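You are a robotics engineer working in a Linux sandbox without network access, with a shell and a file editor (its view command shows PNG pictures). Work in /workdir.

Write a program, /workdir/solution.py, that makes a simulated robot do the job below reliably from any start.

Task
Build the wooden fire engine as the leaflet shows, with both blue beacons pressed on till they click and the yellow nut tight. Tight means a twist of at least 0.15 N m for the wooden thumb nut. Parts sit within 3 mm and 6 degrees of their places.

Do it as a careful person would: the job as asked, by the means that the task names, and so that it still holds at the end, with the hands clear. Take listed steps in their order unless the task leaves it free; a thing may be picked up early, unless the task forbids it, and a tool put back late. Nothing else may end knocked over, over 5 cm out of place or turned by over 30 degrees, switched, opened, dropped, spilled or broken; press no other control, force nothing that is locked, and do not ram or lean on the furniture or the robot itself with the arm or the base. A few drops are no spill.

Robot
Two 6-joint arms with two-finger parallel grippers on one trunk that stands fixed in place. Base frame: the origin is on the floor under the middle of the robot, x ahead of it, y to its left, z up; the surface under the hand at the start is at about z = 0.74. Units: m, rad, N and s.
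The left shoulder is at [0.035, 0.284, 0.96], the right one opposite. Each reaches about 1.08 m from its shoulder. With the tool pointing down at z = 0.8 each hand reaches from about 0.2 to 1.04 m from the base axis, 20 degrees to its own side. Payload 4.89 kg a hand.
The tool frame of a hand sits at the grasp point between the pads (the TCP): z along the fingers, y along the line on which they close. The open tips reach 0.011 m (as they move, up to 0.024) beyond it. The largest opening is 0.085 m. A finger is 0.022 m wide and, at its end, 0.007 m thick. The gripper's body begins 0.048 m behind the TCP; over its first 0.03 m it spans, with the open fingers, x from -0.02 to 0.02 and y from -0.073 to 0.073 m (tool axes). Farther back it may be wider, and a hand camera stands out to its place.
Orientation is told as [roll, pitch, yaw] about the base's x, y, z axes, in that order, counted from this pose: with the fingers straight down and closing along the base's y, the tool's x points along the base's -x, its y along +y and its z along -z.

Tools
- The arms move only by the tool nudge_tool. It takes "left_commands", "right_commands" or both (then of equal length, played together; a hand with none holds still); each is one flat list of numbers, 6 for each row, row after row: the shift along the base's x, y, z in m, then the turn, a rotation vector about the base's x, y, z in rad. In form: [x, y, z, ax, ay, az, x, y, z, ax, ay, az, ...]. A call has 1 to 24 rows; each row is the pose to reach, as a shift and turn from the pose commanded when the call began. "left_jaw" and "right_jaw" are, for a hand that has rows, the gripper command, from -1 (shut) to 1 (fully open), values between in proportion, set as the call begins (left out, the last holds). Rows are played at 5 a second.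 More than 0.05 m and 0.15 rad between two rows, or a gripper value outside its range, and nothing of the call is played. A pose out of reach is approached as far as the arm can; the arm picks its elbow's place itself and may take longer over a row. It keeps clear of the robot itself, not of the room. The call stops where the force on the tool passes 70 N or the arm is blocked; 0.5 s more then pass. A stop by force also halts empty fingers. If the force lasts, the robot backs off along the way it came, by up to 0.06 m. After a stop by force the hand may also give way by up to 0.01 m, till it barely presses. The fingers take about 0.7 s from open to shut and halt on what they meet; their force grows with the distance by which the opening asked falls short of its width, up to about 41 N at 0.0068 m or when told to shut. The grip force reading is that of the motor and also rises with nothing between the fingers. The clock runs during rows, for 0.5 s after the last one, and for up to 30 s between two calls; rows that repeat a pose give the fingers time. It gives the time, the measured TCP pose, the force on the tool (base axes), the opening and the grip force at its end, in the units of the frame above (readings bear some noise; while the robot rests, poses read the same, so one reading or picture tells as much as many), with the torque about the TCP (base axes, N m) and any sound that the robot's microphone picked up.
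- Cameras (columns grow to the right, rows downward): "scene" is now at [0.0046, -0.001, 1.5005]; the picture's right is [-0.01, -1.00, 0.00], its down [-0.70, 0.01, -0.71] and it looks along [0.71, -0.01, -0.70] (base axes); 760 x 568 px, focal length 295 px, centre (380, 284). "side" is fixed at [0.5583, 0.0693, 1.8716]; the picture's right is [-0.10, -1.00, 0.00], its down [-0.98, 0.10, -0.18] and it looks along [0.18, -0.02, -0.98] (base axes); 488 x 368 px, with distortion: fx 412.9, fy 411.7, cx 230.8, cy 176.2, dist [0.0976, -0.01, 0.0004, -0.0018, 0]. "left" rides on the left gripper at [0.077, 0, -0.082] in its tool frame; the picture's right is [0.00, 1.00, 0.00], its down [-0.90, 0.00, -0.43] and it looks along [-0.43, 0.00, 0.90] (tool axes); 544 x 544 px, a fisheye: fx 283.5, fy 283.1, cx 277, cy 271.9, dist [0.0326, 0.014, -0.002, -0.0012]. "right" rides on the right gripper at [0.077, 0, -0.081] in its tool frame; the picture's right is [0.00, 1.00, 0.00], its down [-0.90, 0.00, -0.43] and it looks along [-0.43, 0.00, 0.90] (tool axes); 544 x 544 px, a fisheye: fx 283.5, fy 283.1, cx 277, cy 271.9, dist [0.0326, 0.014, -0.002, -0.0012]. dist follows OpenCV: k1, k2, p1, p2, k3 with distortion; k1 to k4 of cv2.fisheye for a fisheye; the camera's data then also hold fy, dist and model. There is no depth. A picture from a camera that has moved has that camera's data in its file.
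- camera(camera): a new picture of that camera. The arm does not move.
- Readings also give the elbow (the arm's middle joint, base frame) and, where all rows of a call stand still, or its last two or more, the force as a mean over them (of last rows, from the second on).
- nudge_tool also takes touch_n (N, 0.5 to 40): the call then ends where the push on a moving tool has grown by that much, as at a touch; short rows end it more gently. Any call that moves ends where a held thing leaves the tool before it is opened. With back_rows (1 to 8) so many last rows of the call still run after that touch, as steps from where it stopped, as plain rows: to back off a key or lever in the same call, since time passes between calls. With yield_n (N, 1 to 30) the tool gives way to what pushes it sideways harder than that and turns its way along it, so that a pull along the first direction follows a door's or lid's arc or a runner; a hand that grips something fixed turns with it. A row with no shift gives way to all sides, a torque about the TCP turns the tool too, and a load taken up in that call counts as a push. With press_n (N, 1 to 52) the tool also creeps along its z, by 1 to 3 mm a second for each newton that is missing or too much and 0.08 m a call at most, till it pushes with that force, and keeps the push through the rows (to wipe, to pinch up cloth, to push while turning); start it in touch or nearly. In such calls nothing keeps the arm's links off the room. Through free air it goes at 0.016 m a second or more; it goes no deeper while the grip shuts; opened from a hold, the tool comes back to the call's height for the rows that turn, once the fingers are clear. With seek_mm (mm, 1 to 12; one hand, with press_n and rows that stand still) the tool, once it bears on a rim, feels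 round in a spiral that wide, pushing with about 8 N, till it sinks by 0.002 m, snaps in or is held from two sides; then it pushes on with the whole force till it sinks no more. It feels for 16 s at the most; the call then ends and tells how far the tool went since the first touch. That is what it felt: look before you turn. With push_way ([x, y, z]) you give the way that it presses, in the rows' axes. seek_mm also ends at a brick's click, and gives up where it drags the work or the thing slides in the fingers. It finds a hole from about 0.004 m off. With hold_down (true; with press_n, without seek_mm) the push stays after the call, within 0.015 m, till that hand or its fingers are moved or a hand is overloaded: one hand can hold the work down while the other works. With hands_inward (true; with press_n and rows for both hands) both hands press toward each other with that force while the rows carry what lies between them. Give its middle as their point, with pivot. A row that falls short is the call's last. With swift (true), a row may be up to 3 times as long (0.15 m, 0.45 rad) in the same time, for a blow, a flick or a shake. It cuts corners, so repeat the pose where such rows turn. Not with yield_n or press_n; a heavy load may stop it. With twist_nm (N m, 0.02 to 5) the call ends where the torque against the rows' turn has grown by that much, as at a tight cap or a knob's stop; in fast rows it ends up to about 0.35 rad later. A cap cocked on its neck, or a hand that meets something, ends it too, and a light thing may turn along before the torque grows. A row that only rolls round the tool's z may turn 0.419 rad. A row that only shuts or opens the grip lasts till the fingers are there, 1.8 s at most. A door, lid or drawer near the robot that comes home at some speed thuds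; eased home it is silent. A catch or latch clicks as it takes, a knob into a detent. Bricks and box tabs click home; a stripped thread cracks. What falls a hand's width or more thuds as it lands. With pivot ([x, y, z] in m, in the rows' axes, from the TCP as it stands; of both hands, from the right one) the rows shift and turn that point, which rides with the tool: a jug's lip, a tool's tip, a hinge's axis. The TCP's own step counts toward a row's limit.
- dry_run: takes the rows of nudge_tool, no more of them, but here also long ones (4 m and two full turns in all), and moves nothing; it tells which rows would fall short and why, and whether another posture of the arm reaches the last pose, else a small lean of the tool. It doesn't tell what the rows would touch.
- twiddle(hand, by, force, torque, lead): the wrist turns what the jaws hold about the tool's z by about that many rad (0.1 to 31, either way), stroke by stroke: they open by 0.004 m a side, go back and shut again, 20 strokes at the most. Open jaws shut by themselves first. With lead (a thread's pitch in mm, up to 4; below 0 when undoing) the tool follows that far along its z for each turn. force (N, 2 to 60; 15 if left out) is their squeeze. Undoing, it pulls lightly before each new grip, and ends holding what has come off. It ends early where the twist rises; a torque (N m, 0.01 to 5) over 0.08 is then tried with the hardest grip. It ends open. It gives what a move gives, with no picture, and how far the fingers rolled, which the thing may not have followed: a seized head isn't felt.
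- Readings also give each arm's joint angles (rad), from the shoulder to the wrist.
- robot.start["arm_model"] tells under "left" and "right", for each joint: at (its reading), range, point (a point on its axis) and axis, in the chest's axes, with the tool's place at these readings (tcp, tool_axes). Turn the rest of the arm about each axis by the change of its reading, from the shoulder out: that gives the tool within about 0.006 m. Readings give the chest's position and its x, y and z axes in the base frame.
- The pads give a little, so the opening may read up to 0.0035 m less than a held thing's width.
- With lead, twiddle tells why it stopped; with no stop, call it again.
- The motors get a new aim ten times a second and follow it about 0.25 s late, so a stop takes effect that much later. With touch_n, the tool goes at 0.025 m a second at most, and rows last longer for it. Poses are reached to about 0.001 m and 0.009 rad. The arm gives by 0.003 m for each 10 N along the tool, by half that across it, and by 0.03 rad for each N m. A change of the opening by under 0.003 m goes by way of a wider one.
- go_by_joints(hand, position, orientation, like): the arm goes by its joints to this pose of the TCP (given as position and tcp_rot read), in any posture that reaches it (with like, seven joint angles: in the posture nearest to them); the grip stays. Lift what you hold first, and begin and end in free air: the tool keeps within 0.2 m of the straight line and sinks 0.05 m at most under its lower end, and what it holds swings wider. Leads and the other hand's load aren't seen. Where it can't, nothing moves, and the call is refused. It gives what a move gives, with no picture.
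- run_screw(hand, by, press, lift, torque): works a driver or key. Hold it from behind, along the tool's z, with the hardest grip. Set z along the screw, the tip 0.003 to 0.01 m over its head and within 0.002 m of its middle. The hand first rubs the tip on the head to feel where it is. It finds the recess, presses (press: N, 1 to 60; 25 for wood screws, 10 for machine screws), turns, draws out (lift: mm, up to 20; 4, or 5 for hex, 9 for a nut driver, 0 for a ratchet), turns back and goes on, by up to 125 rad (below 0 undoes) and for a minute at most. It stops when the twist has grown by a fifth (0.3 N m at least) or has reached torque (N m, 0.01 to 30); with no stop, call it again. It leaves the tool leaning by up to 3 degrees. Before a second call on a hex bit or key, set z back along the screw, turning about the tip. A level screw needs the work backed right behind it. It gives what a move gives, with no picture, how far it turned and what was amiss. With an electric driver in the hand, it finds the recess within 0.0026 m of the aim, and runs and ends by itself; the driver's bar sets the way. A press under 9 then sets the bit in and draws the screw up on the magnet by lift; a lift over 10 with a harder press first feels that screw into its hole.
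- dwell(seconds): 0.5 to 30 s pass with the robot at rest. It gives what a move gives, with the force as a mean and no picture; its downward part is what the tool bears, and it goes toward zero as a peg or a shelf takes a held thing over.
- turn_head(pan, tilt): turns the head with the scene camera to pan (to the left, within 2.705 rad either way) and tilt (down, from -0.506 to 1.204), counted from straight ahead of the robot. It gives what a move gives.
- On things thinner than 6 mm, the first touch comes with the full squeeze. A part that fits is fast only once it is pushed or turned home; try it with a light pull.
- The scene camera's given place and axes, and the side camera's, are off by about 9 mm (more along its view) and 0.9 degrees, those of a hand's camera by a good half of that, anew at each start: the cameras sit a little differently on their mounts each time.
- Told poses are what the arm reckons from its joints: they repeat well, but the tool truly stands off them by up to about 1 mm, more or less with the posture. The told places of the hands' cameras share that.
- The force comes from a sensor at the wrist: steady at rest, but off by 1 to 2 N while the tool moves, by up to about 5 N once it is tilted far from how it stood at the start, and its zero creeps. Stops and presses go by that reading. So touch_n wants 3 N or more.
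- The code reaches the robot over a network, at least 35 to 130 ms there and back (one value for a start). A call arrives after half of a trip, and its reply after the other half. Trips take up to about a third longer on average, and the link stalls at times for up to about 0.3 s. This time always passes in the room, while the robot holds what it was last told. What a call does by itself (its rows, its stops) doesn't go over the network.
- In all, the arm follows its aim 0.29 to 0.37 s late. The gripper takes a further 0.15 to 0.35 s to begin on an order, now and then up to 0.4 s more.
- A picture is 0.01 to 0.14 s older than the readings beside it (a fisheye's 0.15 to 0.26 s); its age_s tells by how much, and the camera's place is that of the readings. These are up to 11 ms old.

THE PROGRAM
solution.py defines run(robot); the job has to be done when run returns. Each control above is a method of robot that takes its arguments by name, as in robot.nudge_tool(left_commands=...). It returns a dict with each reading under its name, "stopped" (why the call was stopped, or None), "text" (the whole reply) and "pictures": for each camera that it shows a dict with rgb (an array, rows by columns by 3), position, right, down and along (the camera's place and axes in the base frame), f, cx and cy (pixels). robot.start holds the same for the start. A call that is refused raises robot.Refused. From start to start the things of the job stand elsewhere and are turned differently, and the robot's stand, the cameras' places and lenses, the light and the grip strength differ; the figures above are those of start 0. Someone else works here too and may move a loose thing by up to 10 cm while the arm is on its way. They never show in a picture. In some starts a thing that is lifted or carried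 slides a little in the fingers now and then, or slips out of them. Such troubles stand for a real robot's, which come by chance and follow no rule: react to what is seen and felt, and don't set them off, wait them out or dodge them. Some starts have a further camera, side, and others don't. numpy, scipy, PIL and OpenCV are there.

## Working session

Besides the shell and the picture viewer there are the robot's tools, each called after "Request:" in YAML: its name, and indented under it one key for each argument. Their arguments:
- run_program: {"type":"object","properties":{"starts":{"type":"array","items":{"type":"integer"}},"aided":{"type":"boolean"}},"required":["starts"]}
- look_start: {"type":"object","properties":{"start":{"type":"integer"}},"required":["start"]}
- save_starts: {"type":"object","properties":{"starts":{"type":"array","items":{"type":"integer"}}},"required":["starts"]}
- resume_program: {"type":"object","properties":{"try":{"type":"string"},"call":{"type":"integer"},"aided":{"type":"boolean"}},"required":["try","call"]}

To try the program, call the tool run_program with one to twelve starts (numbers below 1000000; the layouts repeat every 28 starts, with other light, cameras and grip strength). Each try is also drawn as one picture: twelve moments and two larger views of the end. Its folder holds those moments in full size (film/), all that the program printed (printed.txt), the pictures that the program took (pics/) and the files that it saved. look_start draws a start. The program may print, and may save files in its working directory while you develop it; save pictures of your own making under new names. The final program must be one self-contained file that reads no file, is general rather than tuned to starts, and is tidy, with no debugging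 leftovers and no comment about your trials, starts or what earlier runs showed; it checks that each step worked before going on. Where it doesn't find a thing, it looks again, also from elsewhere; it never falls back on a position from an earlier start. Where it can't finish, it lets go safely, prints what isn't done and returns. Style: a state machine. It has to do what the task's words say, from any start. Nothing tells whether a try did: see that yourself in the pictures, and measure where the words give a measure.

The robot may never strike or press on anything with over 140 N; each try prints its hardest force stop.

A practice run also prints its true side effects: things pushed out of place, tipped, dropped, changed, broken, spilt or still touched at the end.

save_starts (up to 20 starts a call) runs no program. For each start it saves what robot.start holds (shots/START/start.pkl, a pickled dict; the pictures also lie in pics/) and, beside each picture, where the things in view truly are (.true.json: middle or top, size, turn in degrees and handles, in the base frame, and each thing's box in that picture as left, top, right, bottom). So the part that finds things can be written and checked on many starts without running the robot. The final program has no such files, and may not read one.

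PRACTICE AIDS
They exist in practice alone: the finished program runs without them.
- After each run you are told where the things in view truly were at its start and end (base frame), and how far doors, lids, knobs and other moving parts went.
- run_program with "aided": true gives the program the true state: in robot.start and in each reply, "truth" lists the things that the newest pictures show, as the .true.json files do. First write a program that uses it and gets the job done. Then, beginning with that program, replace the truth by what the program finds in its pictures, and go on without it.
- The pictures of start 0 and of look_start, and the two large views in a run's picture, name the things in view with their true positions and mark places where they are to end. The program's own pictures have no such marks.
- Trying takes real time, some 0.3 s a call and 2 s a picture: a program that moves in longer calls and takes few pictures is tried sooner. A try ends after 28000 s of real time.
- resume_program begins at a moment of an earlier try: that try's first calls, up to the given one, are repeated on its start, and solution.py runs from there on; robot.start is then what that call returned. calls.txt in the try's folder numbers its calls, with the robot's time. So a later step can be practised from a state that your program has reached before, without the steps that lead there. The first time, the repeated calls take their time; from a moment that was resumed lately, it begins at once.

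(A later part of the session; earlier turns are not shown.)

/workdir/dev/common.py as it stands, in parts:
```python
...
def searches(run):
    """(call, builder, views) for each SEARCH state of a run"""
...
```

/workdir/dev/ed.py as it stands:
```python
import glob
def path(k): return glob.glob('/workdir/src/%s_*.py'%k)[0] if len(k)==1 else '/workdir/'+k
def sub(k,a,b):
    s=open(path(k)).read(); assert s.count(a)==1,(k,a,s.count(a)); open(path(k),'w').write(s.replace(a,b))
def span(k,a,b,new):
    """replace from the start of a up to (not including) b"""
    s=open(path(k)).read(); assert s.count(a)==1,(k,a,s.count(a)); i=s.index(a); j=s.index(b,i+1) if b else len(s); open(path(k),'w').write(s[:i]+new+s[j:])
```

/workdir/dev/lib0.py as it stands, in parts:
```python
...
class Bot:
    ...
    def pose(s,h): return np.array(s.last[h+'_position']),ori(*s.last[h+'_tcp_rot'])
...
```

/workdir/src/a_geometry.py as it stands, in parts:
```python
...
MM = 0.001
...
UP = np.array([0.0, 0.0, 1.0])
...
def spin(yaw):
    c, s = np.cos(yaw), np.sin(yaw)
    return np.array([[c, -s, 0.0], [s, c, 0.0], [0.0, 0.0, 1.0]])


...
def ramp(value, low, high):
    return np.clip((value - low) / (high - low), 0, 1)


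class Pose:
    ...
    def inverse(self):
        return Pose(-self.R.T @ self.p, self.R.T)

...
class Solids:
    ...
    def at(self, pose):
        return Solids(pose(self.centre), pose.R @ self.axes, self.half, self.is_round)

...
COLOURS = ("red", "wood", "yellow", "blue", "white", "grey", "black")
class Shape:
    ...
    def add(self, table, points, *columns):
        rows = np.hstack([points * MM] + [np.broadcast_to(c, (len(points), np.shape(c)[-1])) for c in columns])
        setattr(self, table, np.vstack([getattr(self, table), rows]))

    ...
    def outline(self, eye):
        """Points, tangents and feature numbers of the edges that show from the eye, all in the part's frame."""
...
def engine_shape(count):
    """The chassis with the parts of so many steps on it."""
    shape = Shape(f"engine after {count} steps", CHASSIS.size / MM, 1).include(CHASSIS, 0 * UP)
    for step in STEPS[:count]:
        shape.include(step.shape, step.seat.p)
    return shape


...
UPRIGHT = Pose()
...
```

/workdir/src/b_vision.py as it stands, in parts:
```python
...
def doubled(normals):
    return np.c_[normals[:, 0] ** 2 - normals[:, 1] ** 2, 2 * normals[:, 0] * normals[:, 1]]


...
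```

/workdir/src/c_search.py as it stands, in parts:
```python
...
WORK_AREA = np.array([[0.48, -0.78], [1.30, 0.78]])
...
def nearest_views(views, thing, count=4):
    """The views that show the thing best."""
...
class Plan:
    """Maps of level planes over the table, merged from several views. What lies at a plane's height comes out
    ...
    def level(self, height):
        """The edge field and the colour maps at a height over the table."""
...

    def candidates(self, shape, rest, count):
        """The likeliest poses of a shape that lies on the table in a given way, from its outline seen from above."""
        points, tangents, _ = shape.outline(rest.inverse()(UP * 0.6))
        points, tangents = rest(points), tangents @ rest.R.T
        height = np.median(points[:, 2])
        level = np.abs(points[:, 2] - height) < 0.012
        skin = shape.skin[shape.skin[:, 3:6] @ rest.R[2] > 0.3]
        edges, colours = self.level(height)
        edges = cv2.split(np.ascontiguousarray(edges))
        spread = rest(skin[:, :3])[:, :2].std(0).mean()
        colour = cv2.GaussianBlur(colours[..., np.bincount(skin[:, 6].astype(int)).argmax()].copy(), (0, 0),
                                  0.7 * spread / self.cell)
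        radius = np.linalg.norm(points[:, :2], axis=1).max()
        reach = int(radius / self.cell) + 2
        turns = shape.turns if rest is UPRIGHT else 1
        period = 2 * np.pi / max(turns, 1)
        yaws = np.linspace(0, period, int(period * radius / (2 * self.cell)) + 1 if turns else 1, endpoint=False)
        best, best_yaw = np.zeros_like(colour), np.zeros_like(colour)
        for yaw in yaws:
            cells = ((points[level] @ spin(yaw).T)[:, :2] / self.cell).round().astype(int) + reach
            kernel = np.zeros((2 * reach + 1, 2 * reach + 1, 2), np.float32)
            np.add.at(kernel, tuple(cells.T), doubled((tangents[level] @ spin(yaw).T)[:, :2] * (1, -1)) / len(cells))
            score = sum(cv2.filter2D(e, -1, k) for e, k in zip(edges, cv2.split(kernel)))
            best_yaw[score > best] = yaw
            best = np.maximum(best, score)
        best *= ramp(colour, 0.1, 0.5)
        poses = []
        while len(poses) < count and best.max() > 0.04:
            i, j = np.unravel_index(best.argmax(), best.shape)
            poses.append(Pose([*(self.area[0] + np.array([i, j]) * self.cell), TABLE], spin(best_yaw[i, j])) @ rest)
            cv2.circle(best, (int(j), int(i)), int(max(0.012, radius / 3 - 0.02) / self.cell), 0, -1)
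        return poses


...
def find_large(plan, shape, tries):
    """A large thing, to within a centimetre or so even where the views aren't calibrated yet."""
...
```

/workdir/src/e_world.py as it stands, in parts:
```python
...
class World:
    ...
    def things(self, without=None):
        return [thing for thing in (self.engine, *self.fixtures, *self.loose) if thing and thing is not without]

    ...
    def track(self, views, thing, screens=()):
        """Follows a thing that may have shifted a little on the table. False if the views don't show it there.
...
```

```bash
cd /workdir && ./lg 027_start186 8 | grep -E "in hand|truly" | tail -4 | cut -c1-200;  ./lg 027_start186 8 | awk '/== RELEASE/{on=1} on' | grep -E "==|engine|SETB" | cut -c1-150 | head -24; cd dev; cat > t.py <<'EOF'
from common import *
S=[s for s in searches('027_start186') if s[0]>400][:2]
for n,b,V in S:
    w=b.world; area=WORK_AREA if len(V)>6 else b.doubts[-1][:2]+[[-.22],[.22]]
    print(n,len(V),w.engine.pose.p,np.degrees(w.engine.pose.yaw))
    plan=Plan(V,w.things(w.engine),area,5*MM)
    for k in (7,8):
        print(k,[(p.p[:2]*1000,round(np.degrees(p.yaw))) for p in plan.candidates(engine_shape(k),UPRIGHT,3)])
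        t=find_large(plan,engine_shape(k),3); print(find_large.score,t and t.pose.p*1000)
EOF
export OMP_NUM_THREADS=1; python t.py
```

```text
 in hand [0.82 0.79 0.79 0.18 0.17 0.18 0.15 0.16] [-0.36 0.47 -0.06 0.09 0.23 0.05]
 truly [0.2 0.1 -0.2] -> [0.6 -0.3 -0.2] tilt 0 0.2
 in hand [0.47 0.5 0.52 0.51 0.48 0.16 0.13 0.09] [-0.15 0.04 2.18 0.01 8.58 -0.01]
 truly [0.6 -0.2 -1.1] -> [0.7 -0.3 1.1] tilt 3 0.5
== RELEASE step 8
== CHECK step 8
[('fire engine chassis' [0.895 -0.075 0.808] -96.0 0 [0.756 0.861])]
 track engine after 7 steps [0.13 0.11] [-1.19 1.37 -0.02 0.06 0.01 -13.72]
 track engine after 7 steps [0.11 0.09] [-1.16 0.6 -0.01 0.4 0.4 -13.79]
SETBACK the locker isn't on its seat
== SEARCH step 8
 track engine after 7 steps [0.11 0.09] [-1.11 -0.09 0.01 0.4 0.08 -15.16]
missing ['locker'] [('engine after 7 steps' array([891.24 -112.3  739.96]) -95 0) ('leaflet' array([1038.47 -73.  740. ]) -3 0) ('carton' array([1189.
== SEARCH step 8
 track engine after 7 steps [0.13 0.14] [-1.05 1.63 -0.29 0.06 0.1 -13.2 ]
missing ['locker'] [('engine after 7 steps' array([891.24 -112.3  739.96]) -95 0) ('leaflet' array([1038.47 -73.  740. ]) -3 0) ('carton' array([1189.
SETBACK the engine isn't to be seen
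== SEARCH step 8
 track engine after 7 steps [0.12 0.12] [-1.17 0.48 -0.5 -0.06 0.08 -12.46]
missing ['locker'] [('engine after 7 steps' array([891.24 -112.3  739.96]) -95 0) ('leaflet' array([1038.47 -73.  740. ]) -3 0) ('carton' array([1189.
SETBACK the engine isn't to be seen
== SEARCH step 8
 track engine after 7 steps [0.13 0.14] [-1.01 1.51 -0.3 -0.01 0.16 -12.24]
missing ['locker'] [('engine after 7 steps' array([891.24 -112.3  739.96]) -95 0) ('leaflet' array([1038.47 -73.  740. ]) -3 0) ('carton' array([1189.
SETBACK the engine isn't to be seen
== SEARCH step 8
 track engine after 7 steps [0.13 0.15] [-0.74 0.71 -0.57 -0.06 0.05 -12.14]
missing ['locker'] [('engine after 7 steps' array([891.24 -112.3  739.96]) -95 0) ('leaflet' array([1038.47 -73.  740. ]) -3 0) ('carton' array([1189.
427 3 [ 0.89 -0.11  0.74] -95.4317654290053
7 []
0.2 None
8 [(array([ 882.49, -156.72]), 82), (array([ 902.49, -186.72]), -15), (array([ 852.49, -171.72]), 169)]
0.2 None
435 14 [ 0.89 -0.11  0.74] -95.4317654290053
7 []
0.2 None
8 [(array([1095.,  595.]), -180), (array([1030.,  595.]), -180), (array([760., 700.]), 90)]
0.2 None
```

```bash
cd /workdir/dev && cat > refind.py <<'EOF'
from common import *
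for run in sys.argv[1:]:
    seen=set(); out=[]
    for n,b,V in searches(run):
        w=b.world; key=(w.built,len(V)>6)
        if key in seen or (len(V)<7 and np.linalg.norm((b.doubts[-1]-w.engine.pose.p)[:2])>.14): continue
        seen.add(key); area=WORK_AREA if len(V)>6 else b.doubts[-1][:2]+[[-.22],[.22]]
        t0=time.time(); old=w.engine.pose
        t=find_large(Plan(V,w.things(w.engine),area,5*MM),w.engine.shape,3)
        if t: w.engine=t
        ok=t and w.track(nearest_views(V,t),t)
        out.append('%d%s:%s'%(w.built,'G' if len(V)>6 else 'L','%.2f/%d'%(find_large.score,np.linalg.norm(t.pose.p-old.p)*1000)+('' if ok else ' FAIL') if t else 'NONE'))
    print(run,out,'%.0fs'%(time.time()-t0),flush=True)
EOF
python - <<'EOF'
from ed import *
span('c','    def candidates(self','        best *= ramp(colour','''    def candidates(self, shape, rest, count):
        """The likeliest poses of a shape that lies on the table in a given way, from its outline seen from above."""
        points, tangents, _ = shape.outline(rest.inverse()(UP * 0.6))
        points, tangents = rest(points), tangents @ rest.R.T
        layers, left = [], np.ones(len(points), bool)
        while left.mean() > 0.3:
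            height = np.quantile(points[left, 2], 0.5, method="lower")
            layers.append((left & (np.abs(points[:, 2] - height) < 0.012), *self.level(height)))
            left = left & ~layers[-1][0]
        skin = shape.skin[shape.skin[:, 3:6] @ rest.R[2] > 0.3]
        paints = np.bincount(skin[:, 6].astype(int), minlength=len(COLOURS))
        colour = cv2.GaussianBlur(layers[0][2][..., paints > 0.4 * paints.max()].max(2), (0, 0),
                                  0.7 * rest(skin[:, :3])[:, :2].std(0).mean() / self.cell)
        radius = np.linalg.norm(points[:, :2], axis=1).max()
        reach = int(radius / self.cell) + 2
        turns = shape.turns if rest is UPRIGHT else 1
        period = 2 * np.pi / max(turns, 1)
        yaws = np.linspace(0, period, int(period * radius / (2 * self.cell)) + 1 if turns else 1, endpoint=False)
        best, best_yaw = np.zeros_like(colour), np.zeros_like(colour)
        for yaw in yaws:
            cells = ((points @ spin(yaw).T)[:, :2] / self.cell).round().astype(int) + reach
            ways, score = doubled((tangents @ spin(yaw).T)[:, :2] * (1, -1)) / np.sum(~left), 0
            for layer, edges, _ in layers:
                kernel = np.zeros((2 * reach + 1, 2 * reach + 1, 2), np.float32)
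                np.add.at(kernel, tuple(cells[layer].T), ways[layer])
                score += sum(cv2.filter2D(edges[..., k].copy(), -1, kernel[..., k].copy()) for k in (0, 1))
            best_yaw[score > best] = yaw
            best = np.maximum(best, score)
''')
EOF
export OMP_NUM_THREADS=1; (timeout 560 python refind.py 027_start164 027_start186 027_start177 024_start163 > a.txt 2>&1 &  timeout 560 python refind.py 027_start165 027_start167 027_start188 027_start187 024_start159 024_start160 > b.txt 2>&1; wait); cat a.txt b.txt; ls
```

```text
027_start164 ['6L:0.51/3', '7L:0.55/1', '9L:0.53/0', '10L:0.49/0', '12L:0.53/0', '13L:0.53/0', '13G:0.51/0'] 9s
027_start186 ['7L:0.58/2', '7G:0.51/33'] 8s
027_start177 ['2L:0.48/0', '6L:0.58/0', '13L:0.50/0', '14L:0.52/0'] 3s
024_start163 ['1L:0.51/0', '2L:0.46/0', '2G:0.49/0', '3G:0.49/0', '5L:0.54/0', '5G:0.55/0'] 6s
027_start165 ['1L:0.54/1', '1G:0.50/0', '2G:0.48/0', '6L:0.54/2', '6G:0.57/0', '7L:0.52/2', '7G:0.50/0', '10G:0.52/0', '11L:0.60/0', '11G:0.55/0', '14L:0.52/0', '14G:0.53/0'] 9s
027_start167 ['7L:0.55/0', '8L:0.55/0', '11L:0.58/1', '12L:0.51/0', '14L:0.53/0'] 4s
027_start188 ['11L:0.57/0', '12L:0.55/0', '14L:0.51/0'] 3s
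027_start187 ['8L:0.53/1'] 3s
024_start159 ['2L:0.49/0', '3L:0.46/0', '3G:0.46/0'] 6s
024_start160 ['0L:0.52/0', '0G:0.50/0'] 6s
a.txt
b.txt
cal.pkl
cal.py
cam.py
case0.pkl
case1.pkl
case2.pkl
case3.pkl
case4.pkl
case5.pkl
case6.pkl
cases.py
common.py
det.py
drop.py
e1.py
e2.py
e3.py
ed.py
faces.py
faces2.py
hand.py
harness.py
lay.png
layouts.py
leaf0.png
leaf1.png
leaf2.png
lib0.py
m.png
m2.png
mont.py
ov.py
p1.txt
p2.txt
plan.py
prof.out
refind.py
resid.py
show.py
stray.py
stray0.pkl
stray2.pkl
stray3.pkl
strayplan.py
t.py
tr.py
updown.py
x.py
x1.py
x2.py
zone.py
```

```bash
cd /workdir; ls; wc -l src/*.py; cat mk
```

```text
dev
lg
mk
old
pics
runs
shots
solution.py
src
start0
   558 src/a_geometry.py
   251 src/b_vision.py
   341 src/c_search.py
   364 src/d_planner.py
   242 src/e_world.py
    63 src/f_rig.py
   469 src/g_builder.py
  2288 total
#!/bin/bash
# mk            : dev build;  mk RUN N [extra.py] : dev build resuming;  mk final : clean build
cd /workdir
if [ "$1" = final ]; then cat src/[a-g]_*.py | grep -v '# DEV' > solution.py
else cat src/[a-g]_*.py dev/harness.py > solution.py
  [ -n "$1" ] && echo "RESUME = ('$1', $2)" >> solution.py
  [ -n "$3" ] && cat $3 >> solution.py
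fi
OMP_NUM_THREADS=1 python -c "exec(open('solution.py').read())"
```

```bash
cd /workdir; cat src/g_builder.py | head -520
```

```text
# ----------------------------------------------------------------------------------------- the state machine

State = enum.Enum("State", "SURVEY SEARCH CHOOSE APPROACH GRASP CARRY ALIGN LOWER RELEASE CHECK PRESS SCREW "
                           "SET_DOWN TOW RECOVER INSPECT FINISH")

# For the left hand: the TCP's place, its lean away from the robot and its yaw. The right hand mirrors them.
SWEEP = (((0.76, 0.52, 1.0), 0, 0), ((0.78, 0.30, 0.99), 0, 1.1), ((0.80, 0.10, 1.0), 0, -0.2),
         ((0.86, 0.24, 0.99), 0, -1.57), ((0.88, 0.08, 1.0), 0.3, -2.9), ((0.96, 0.32, 1.0), 0.35, -2.8),
         ((0.97, 0.56, 1.0), 0.35, -2.6))
CLOSE_UPS = (((-0.01, 0.12, 0.18), 0.3, -3.0), ((0, 0.1, 0.18), 0.3, -1.57), ((-0.02, 0.1, 0.18), 0.2, 0))
PARKED = (0.5, 0.5, 1.08)

SIDE_PUSH, CLICK_PUSH = 0.6, 9.0  # N: a part is off centre; the most that a beacon is pressed with
BEARING, TIGHTENED = 0.06, 0.16   # N m: the nut has come down on the ladder; it is tight
PROOF = 0.12                      # N m: by how much a run of the noisy readings has to exceed that in all
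FEELERS = [0 * UP] * 2 + [spin(k * 2 * np.pi / 5)[:, 1] * 2.2 * MM for k in range(5)]  # offsets to try in turn
MOST_SETBACKS = 8  # for one step


class PartLost(Exception):
    """The part has left the fingers."""


class Builder:
    """Each state has a method of its name that does its work, checks the outcome and returns the next state."""

    def __init__(self, robot):
        self.rig, self.world = Rig(robot), World()
        self.hand = HANDS[1]     # the hand at work; the other one is parked
        self.job = None          # the transfer under way
        self.seating = False     # whether it ends on the engine
        self.held = None         # the part's pose in the tool frame while it is held
        self.seat = None         # the pose on the engine that it is bound for
        self.misses = 0          # how often it has missed its dowel since it was picked up
        self.seen = None         # the pose in which the last check found the part
        self.turned = 0.0        # how far the nut has been turned
        self.tight = False       # whether it is tight
        self.doubts = []         # places where something isn't as believed
        self.searched = False    # whether the surroundings have just been looked over
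        self.amiss = []          # the steps that the last look doesn't bear out
        self.setbacks = Counter()

    def run(self):
        state = State.SURVEY
        state = getattr(self, "resume", state)  # DEV
        while state:
            trace_state(self, state)  # DEV
            try:
                state = getattr(self, state.name.lower())()
            except PartLost:
                state = State.RECOVER
            except Exception as error:
                log(__import__("traceback").format_exc())  # DEV
                onward = State.SEARCH if self.world.engine else State.SURVEY
                state = None if state is State.FINISH else self.setback(f"{state.name} failed: {error!r}", onward)

    @property
    def step(self):
        return STEPS[self.world.built]

    @property
    def tool(self):
        return self.rig.tool(self.hand)

    @property
    def load(self):
        return self.job.thing if self.held else None

    @property
    def body(self):
        """All that rides with the tool."""
        return laden(self.job.grasp.width, self.load.shape, self.held) if self.held else EMPTY_HAND

    def setback(self, what, state):
        """Notes that something went wrong; goes on to the state unless that has happened too often."""
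        print(f"step {self.world.built + 1}: {what}")
        log("SETBACK", what)  # DEV
        self.setbacks[self.world.built] += 1
        return state if self.setbacks[self.world.built] <= MOST_SETBACKS else State.FINISH

    # Moving

    def play(self, poses, **options):
        stopped = self.rig.play(self.hand, poses, **options)
        if self.held and self.rig.width(self.hand) < self.job.grasp.width - 4 * MM:
            raise PartLost
        return stopped

    def move(self, pose, pace=0.04, rest=2, **options):
        """Goes straight to the pose, by pace a row, and rests there for some rows."""
        return self.play(between(self.hand, self.tool, pose, pace) + [pose] * rest, **options)

    def travel(self, pose, **options):
        """Goes over everything to the pose, and tells whether it got there."""
        way = route(self.hand, self.tool, pose, self.body, self.world.space(self.load), bool(self.held))
        return bool(way) and not self.play(way + way[-1:] * 2, **options)

    def park(self):
        pose = Pose(np.multiply(PARKED, (1, SIDE[self.hand], 1)), DOWN)
        if not self.travel(pose):
            self.move(leant_into_reach(self.hand, self.tool.raised(pose.p[2] - self.tool.p[2])), touch_n=15)
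            self.move(pose)

    def use(self, hand):
        if hand != self.hand:
            self.park()
            self.hand = hand

    def feel(self, pose):
        """Goes to a pose close by and tells the wrench at rest."""
        self.play([pose] * 5)
        return self.rig.wrench(self.hand)

    # Looking

    def look(self):
        view = self.rig.look(self.hand)
        if self.held:
            before = self.held  # DEV
            self.held = sight_load(view, self.load.shape, self.held)
            report_hand(self, before)  # DEV
            view.fingers = Solids.join([view.fingers, self.load.shape.solids.at(view.tool @ self.held)])
        return view

    def tour(self, stops, origin=0):
        """Views from the stops, with both hands unless one holds a part."""
        views = []
        for hand in [self.hand] if self.held else [self.hand, OTHER[self.hand]]:
            self.use(hand)
            side, cant = SIDE[hand], 0.4 * (stops is CLOSE_UPS)
            for place, lean, yaw in stops:
                if self.travel(Pose(origin + np.multiply(place, (1, side, 1)), tool_axes(-cant * lean * side, -lean, yaw * side))):
                    views.append(self.look())
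        return views

    def look_round(self, point):
        """Views of a place on the table from several sides."""
        if not self.held and SIDE[self.hand] * point[1] < 0:
            self.use(OTHER[self.hand])
        poses = outlooks(self.hand, np.r_[point[:2], TABLE], self.body, self.world.space(self.load))
        return [self.look() for pose in poses if self.travel(pose)]

    # States

    def survey(self):
        """Finds the chassis, calibrates the hand cameras on it and finds all else."""
        self.use(OTHER[self.hand])
        self.rig.mounts.update(self.rig.told_mounts)
        world, views = self.world, self.tour(SWEEP)
        chassis = find_large(Plan(views, [], cell=5 * MM), engine_shape(0), 3)
        if chassis is None:
            return self.setback("the chassis isn't to be seen", State.SURVEY)
        views += self.tour(CLOSE_UPS, chassis.pose.p)
        calibrate(views, chassis)
        ratings = [rate([view], chassis, []) for view in views if plainly_shown(view, chassis, [])]
        log("chassis", np.round(ratings, 2))  # DEV
        if len(ratings) < 4 or np.percentile(ratings, 15) < SURE:
            return self.setback("the pictures of the chassis don't agree", State.SURVEY)
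        world.engine = chassis
        world.find_fixtures(views)
        world.loose = find_parts(views, world.missing(), world.things())
        adjust(views, [chassis, *world.loose], (4, 2.5, 2))
        world.mark_table()
        report_survey(self)  # DEV
        return State.SEARCH if world.missing() else State.CHOOSE

    def search(self):
        """Brings the beliefs up to date: round a doubtful place, else all over the table."""
        world = self.world
        place = self.doubts.pop() if self.doubts else None
        views = self.tour(SWEEP) if place is None else self.look_round(place)
        area = WORK_AREA if place is None else place[:2] + [[-0.22], [0.22]]
        engine_found = world.update(views, area, self.load)
        self.searched = True
        report_survey(self)  # DEV
        if self.doubts or (place is not None and (world.missing(self.load) or not engine_found)):
            return State.SEARCH
        if not engine_found:
            return self.setback("the engine isn't to be seen", State.SEARCH)
        return State.CARRY if self.held else State.CHOOSE

    def choose(self):
        """Plans the next transfer."""
        if self.rig.clicks < len(self.world.beacons()):
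            return State.PRESS
        if self.world.built == len(STEPS):
            return State.INSPECT
        if all(thing.shape is not self.step.shape for thing in self.world.loose):
            return self.setback(f"the {self.step.shape.name} isn't to be seen", State.CHECK)
        self.job, self.seating = self.world.next_job()
        if self.job is None:
            self.doubts += [thing.middle for thing in self.world.loose if thing.shape is self.step.shape]
            return self.setback(f"no hand gets at the {self.step.shape.name}", State.SEARCH)
        report_job(self)  # DEV
        return State.TOW if self.job.thing is self.world.engine else State.APPROACH

    def approach(self):
        """Goes over the part and makes sure that it and its neighbours still lie as believed."""
        world, job, part = self.world, self.job, self.job.thing
        self.use(job.hand)
        part.pose = job.source
        if not self.travel((part.pose @ job.grasp.start).raised(part.height + 0.025), width=job.opening):
            return self.setback(f"no way to the {part.shape.name}", State.SEARCH)
        views = [self.look()]
        keep(views[0], "hover", part, world.things(part))  # DEV
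        near = [thing for thing in (world.engine, *world.loose)
                if thing is not part and thing.solids.gap(part.middle[None], 0.15) < 0.15]
        moved = [] if self.searched else world.gone(views, near)
        if not world.track(views, part) and not self.searched:
            moved = [part]
        self.searched = False
        if moved:
            self.doubts.append(moved[0].middle)
            return self.setback(f"the {moved[0].shape.name} isn't where it was", State.SEARCH)
        shift = job.source.step_to(part.pose)
        if np.linalg.norm(shift[:3]) > 4 * MM or abs(shift[5]) > 0.1:
            return self.setback(f"the {part.shape.name} has shifted", State.CHOOSE)
        return State.GRASP

    def grasp(self):
        """Comes down round the part, shuts the fingers and lifts it."""
        job, part = self.job, self.job.thing
        pick, planned = settled(part) @ job.grasp.start, job.grasp.tool.inverse()
        over = leant_into_reach(self.hand, pick.raised(part.height + 0.015))
        self.move(over)
        self.move(pick, 0.003, touch_n=4)
        if np.linalg.norm(self.tool.p - pick.p) < 3 * MM:
            self.play([self.tool] * 5, width=0)
            if abs(self.rig.width(self.hand) - job.grasp.width) < 3 * MM:
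                self.held, self.misses = squared(self.tool.inverse() @ pick @ planned, planned), 0
                self.world.loose.remove(part)
                if job.slide.any():
                    self.move(pick.shifted(job.slide), 0.005, 0)
                self.move(pick.shifted(job.slide).raised(0.025), 0.01, 0)
                return State.CARRY if self.seating else State.SET_DOWN
            self.play([self.tool] * 5, width=max(job.opening, self.rig.width(self.hand) + 4 * MM))
        self.move(over, 0.01)
        self.doubts.append(part.middle)
        return self.setback(f"no proper hold on the {part.shape.name}", State.SEARCH)

    def carry(self):
        """Takes the part to a place from which its dowels can be seen."""
        world, sink = self.world, self.step.entries.max()
        goal = world.goal_for(self.hand, self.job, self.held, world.seats(), sink)
        if goal:
            self.seat = world.engine.pose.inverse() @ goal
            entry = goal.raised(sink + 5 * MM) @ self.held.inverse()
            if self.travel(lookout(self.hand, entry, self.body, world.engine.pose(self.step.tips), world.engine, world.space())):
                return State.ALIGN
        return self.setback(f"the {self.load.shape.name} can't get to its seat as it is held", State.SET_DOWN)

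    def align(self):
        """Sets the part just over its dowels, by sight."""
        world, rise = self.world, self.step.entries.max() + 5 * MM
        views = [self.look()]
        keep(views[-1], "lookout", Thing(self.load.shape, self.tool @ self.held), world.things())  # DEV
        if not world.track(views, world.engine):
            self.doubts.append(world.engine.middle)
            return self.setback("the engine isn't where it was", State.SEARCH)
        if not self.travel((world.guided(views) @ self.seat).raised(rise) @ self.held.inverse(), touch_n=6):
            return self.setback("no way to the seat", State.SET_DOWN)
        views.append(self.look())
        keep(views[-1], "entry", Thing(self.load.shape, self.tool @ self.held), world.things())  # DEV
        entry = (world.guided(views) @ self.seat.shifted(FEELERS[self.misses])).raised(rise - 2 * MM) @ self.held.inverse()
        for _ in range(3):
            self.move(entry)
            log("  entry error", self.tool.step_to(entry) * 1000)  # DEV
            if np.linalg.norm((self.tool.p - entry.p)[:2]) < 0.6 * MM:
                break
        return State.LOWER

    def height(self):
        """How high the held part is over its seat."""
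        return (self.tool @ self.held).p[2] - TABLE - self.seat.p[2]

    def give_way(self, tare):
        """Yields to what pushes the part sideways or twists it, and tells the upward push that is left."""
        met = self.step.entries > min(self.height() - 2 * MM, self.step.entries.max() - MM)
        point = self.world.engine.pose(self.step.tips[met].mean(0))
        point[2] = (self.tool @ self.held).p[2]
        for attempt in range(3):
            push, twist = self.rig.contact(self.hand, point, tare)
            log("  h %.1f" % (self.height() * 1000) if not attempt else "    gave", push, "%.2f" % twist)  # DEV
            if attempt == 2 or self.height() < self.step.perch + MM or self.clicked():
                break
            if attempt == 0 and met.sum() > 1 and abs(twist) > 0.04:
                self.feel(self.tool.swung(np.radians(0.5) * np.sign(twist), point))
            elif np.linalg.norm(push[:2]) > SIDE_PUSH:
                self.feel(self.tool.shifted(unit(push * (1, 1, 0)) * MM))
            else:
                break
        return push[2]

    def clicked(self):
        """Whether the part in hand is a beacon that has just clicked on."""
        return self.step.shape is BEACON and self.rig.clicks > len(self.world.beacons())

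    def lower(self):
        """Feels the part down to its seat, by single millimetres where it meets a dowel."""
        step = self.step
        levels = np.r_[step.entries, step.perch, -0.01]
        overhang = np.linalg.norm((self.world.engine.pose(step.tips) - self.tool.p)[:, :2], axis=1).max()
        most = 1.3 if overhang > 0.035 else 2.2  # a harder push would swivel the part between the pads
        tare = self.feel(self.tool)
        for _ in range(50):
            clear = self.height() - levels[levels < self.height() + 2.5 * MM].max()
            if clear > 4 * MM and not self.move(self.tool.raised(2 * MM - clear), 0.002, 0, touch_n=4):
                wrench = self.feel(self.tool)
            else:
                wrench = self.feel(self.tool.raised(-MM))
            if np.linalg.norm((wrench - tare)[3:]) < 0.035 and np.linalg.norm((wrench - tare)[:3]) < 0.8:
                tare[:3] = wrench[:3]
            presses = step.shape is BEACON and self.height() < step.entries[0] - 3 * MM
            if self.give_way(tare) > (CLICK_PUSH if presses else most) or self.clicked() or self.height() < -5 * MM:
                break
        report_lower(self)  # DEV
        upside_down = step.shape is NUT and self.height() < step.perch - 3.5 * MM  # then its thread doesn't catch
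        seated = self.height() < (step.perch + 1.5 * MM if step.perch else step.entries.min() - 5 * MM)
        if self.clicked() or (seated and not upside_down):
            return State.RELEASE
        self.move(self.tool.raised(step.entries.max() + 6 * MM - self.height()), 0.004)
        if upside_down:
            self.held = self.held @ rests(NUT)[-1]
            return self.setback("the nut is upside down", State.SET_DOWN)
        self.misses += 1
        if self.misses < len(FEELERS):
            return State.CARRY
        return self.setback(f"the {self.load.shape.name} won't go on", State.SET_DOWN)

    def withdraw(self, opening):
        """Opens the fingers and takes them up clear of the engine."""
        self.held = None
        self.play([self.tool] * 4, width=opening)
        self.move(leant_into_reach(self.hand, self.tool.raised(self.step.entries.max() + 0.012)), 0.012, 0)
        self.move(leant_into_reach(self.hand, self.tool.raised(0.03)), 0.015)

    def release(self):
        """Lets go of the seated part."""
        self.withdraw(self.job.grasp.width + LET_GO)
        return State.CHECK

    def check(self):
        """Makes sure by sight that the part is on its seat."""
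        world, step, views = self.world, self.step, [self.look()]
        report_check(self, views)  # DEV
        place, height = world.engine.pose(step.seat.p), max(step.perch - self.turned * PITCH / (2 * np.pi), 0)
        self.seen = world.seated(views, height) or world.seated(self.look_round(place), height)
        if not self.seen:
            self.doubts.append(place)
            return self.setback(f"the {step.shape.name} isn't on its seat", State.SEARCH)
        if step.shape is NUT and not self.tight:
            return State.SCREW
        world.advance()
        return State.CHOOSE

    def press(self):
        """Presses the beacons home with the shut finger tips."""
        for top in self.world.beacons():
            self.use(min(HANDS, key=lambda hand: posture(hand, top, DOWN)[0]))
            R = leant_into_reach(self.hand, Pose(top + 0.05 * UP, DOWN)).R
            pose = Pose(top - tip_reach(0) * R[:, 2], R)
            if self.rig.clicks < len(self.world.beacons()) and self.travel(pose.raised(0.02), width=0):
                self.move(pose.raised(-6 * MM), MM, 0, touch_n=CLICK_PUSH)
                self.move(self.tool.raised(0.02), 0.004)
        if self.rig.clicks < len(self.world.beacons()):
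            return self.setback("a beacon hasn't clicked", State.CHOOSE)
        return State.CHOOSE

    def screw(self):
        """Turns the nut by one stroke: briskly while it runs free, notch by notch once it bears."""
        axis, opening = self.world.engine.pose(self.step.seat.p), NUT.size[0] + 0.014
        hand, poses = stroke(Pose(axis, spin(self.seen.yaw)), self.world.space())
        self.use(hand or self.hand)
        if not hand or not self.travel(leant_into_reach(hand, poses[0].raised(0.035)), width=opening):
            return self.setback("no hand gets at the nut", State.CHECK)
        self.move(poses[0], 0.004, touch_n=5)
        tare, twists, k, sink, excess = self.feel(poses[0]), [0.0], 0, 0.0, 0.0
        stopped = self.play([self.tool] * 5, width=0)
        while k + 2 < len(poses) and not self.tight and sum(twist > BEARING for twist in twists) < 16:
            brisk = not stopped and max(twists[-3:]) < BEARING
            notches = range(k + 2, len(poses), 2)[:24] if brisk else [k + 1]
            stopped = self.play([poses[notch].raised(-sink) for notch in notches], twist_nm=BEARING + 0.02)
            k = min(notches, key=lambda notch: np.linalg.norm(self.tool.step_to(poses[notch])[3:]))
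            self.feel(poses[k].raised(-sink))
            push, twist = self.rig.contact(hand, axis + 0.01 * UP, tare)
            log("  notch", k, push, "%.3f" % twist)  # DEV
            twists.append(twist)
            sink += MM * (twist > BEARING and push[2] < 4)  # a light press keeps the engine from turning along
            excess = max(excess + twist - TIGHTENED, 0)
            self.tight = excess > PROOF
        self.turned += k * NOTCH
        BRIEF.append("T%.2f" % twists[-1])  # DEV
        self.withdraw(opening)
        if not self.tight and (k + 2 < len(poses) or self.turned * PITCH / (2 * np.pi) > 2 * self.step.perch):
            return self.setback("the nut doesn't come tight", State.CHECK)
        return State.CHECK

    def set_down(self):
        """Puts the held part on a free stretch of the table, or else back where it came from."""
        world, job, part = self.world, self.job, self.load
        part.pose = self.tool @ self.held
        spots, costs = world.spots(part, rest_of(part))
        goal = (not self.seating and world.goal_for(self.hand, job, self.held, [job.goal])
                or world.goal_for(self.hand, job, self.held, spots, surcharge=costs))
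        tool = goal @ self.held.inverse() if goal else (job.source @ job.grasp.start).shifted(job.slide)
        part.pose = tool @ self.held
        if self.travel(tool.raised(part.height + 0.012)):
            self.move(tool.raised(8 * MM), 0.005, 0, touch_n=5)
        self.move(self.tool.raised(tool.p[2] - self.tool.p[2] - 3 * MM), 0.0015, 0, touch_n=3)
        part.pose, part.propped = self.tool @ self.held, False
        part.pose, self.held = settled(part), None
        world.loose.append(part)
        self.play([self.tool] * 4, width=self.job.grasp.width + LET_GO)
        self.move(self.tool.raised(0.035), 0.012, 0)
        return State.CHOOSE

    def tow(self):
        """Slides the engine away from a part that has fallen close by it."""
        job, engine = self.job, self.world.engine
        grip = job.source @ job.grasp.tool
        self.use(job.hand)
        if (self.travel(grip.raised(0.05), width=job.opening) and self.world.track([self.look()], engine)
                and not self.move(grip, 0.003, touch_n=4)):
            self.play([grip] * 5, width=0)
            if abs(self.rig.width(self.hand) - job.grasp.width) < 3 * MM:
                self.move(grip.shifted(job.slide), 0.004, touch_n=12)
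                engine.pose = engine.pose.shifted((self.tool.p - grip.p) * (1, 1, 0))
            self.play([self.tool] * 5, width=job.opening)
        self.move(leant_into_reach(self.hand, self.tool.raised(0.04)), 0.01)
        self.doubts.append(engine.middle)
        return self.setback(f"the engine was in the way of the {self.step.shape.name}", State.SEARCH)

    def recover(self):
        """After a part has slipped out of the fingers. Over its dowels, it may have dropped into place."""
        place, self.held = self.tool.p, None
        self.move(leant_into_reach(self.hand, self.tool.raised(0.03)), 0.01, width=self.job.opening)
        what = f"the {self.job.thing.shape.name} slipped out of the fingers"
        if self.seating and np.linalg.norm((place - self.world.engine.pose(self.step.seat.p))[:2]) < 0.05:
            return self.setback(what, State.CHECK)
        self.doubts.append(place)
        return self.setback(what, State.SEARCH)

    def inspect(self):
        """Looks the finished engine over from both sides, as far as its parts show."""
        world = self.world
        views = self.tour(CLOSE_UPS, world.engine.pose.p + 0.02 * UP)
        world.track(views, world.engine)
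        parts = [Thing(step.shape, world.engine.pose @ step.seat) for step in STEPS]
        for step, part in zip(STEPS, parts):
            good = [view for view in views if plainly_shown(view, part, [p for p in parts if p is not part])]
            log("  inspect", step.shape.name, len(good))  # DEV
            if good and not world.on_seat(good, step):
                self.amiss.append(step)
        for view in views: keep(view, "final%d" % views.index(view), world.engine, world.things())  # DEV
        return State.FINISH

    def finish(self):
        """Lets go safely, clears the hands and tells what is left undone."""
        if self.held:
            self.set_down()
        self.park()
        undone = [step.shape.name for step in (*self.amiss, *STEPS[self.world.built:])]
        print("Not in place: " + ", ".join(undone) if undone else "The fire engine is built.")


def run(robot):
    Builder(robot).run()
```

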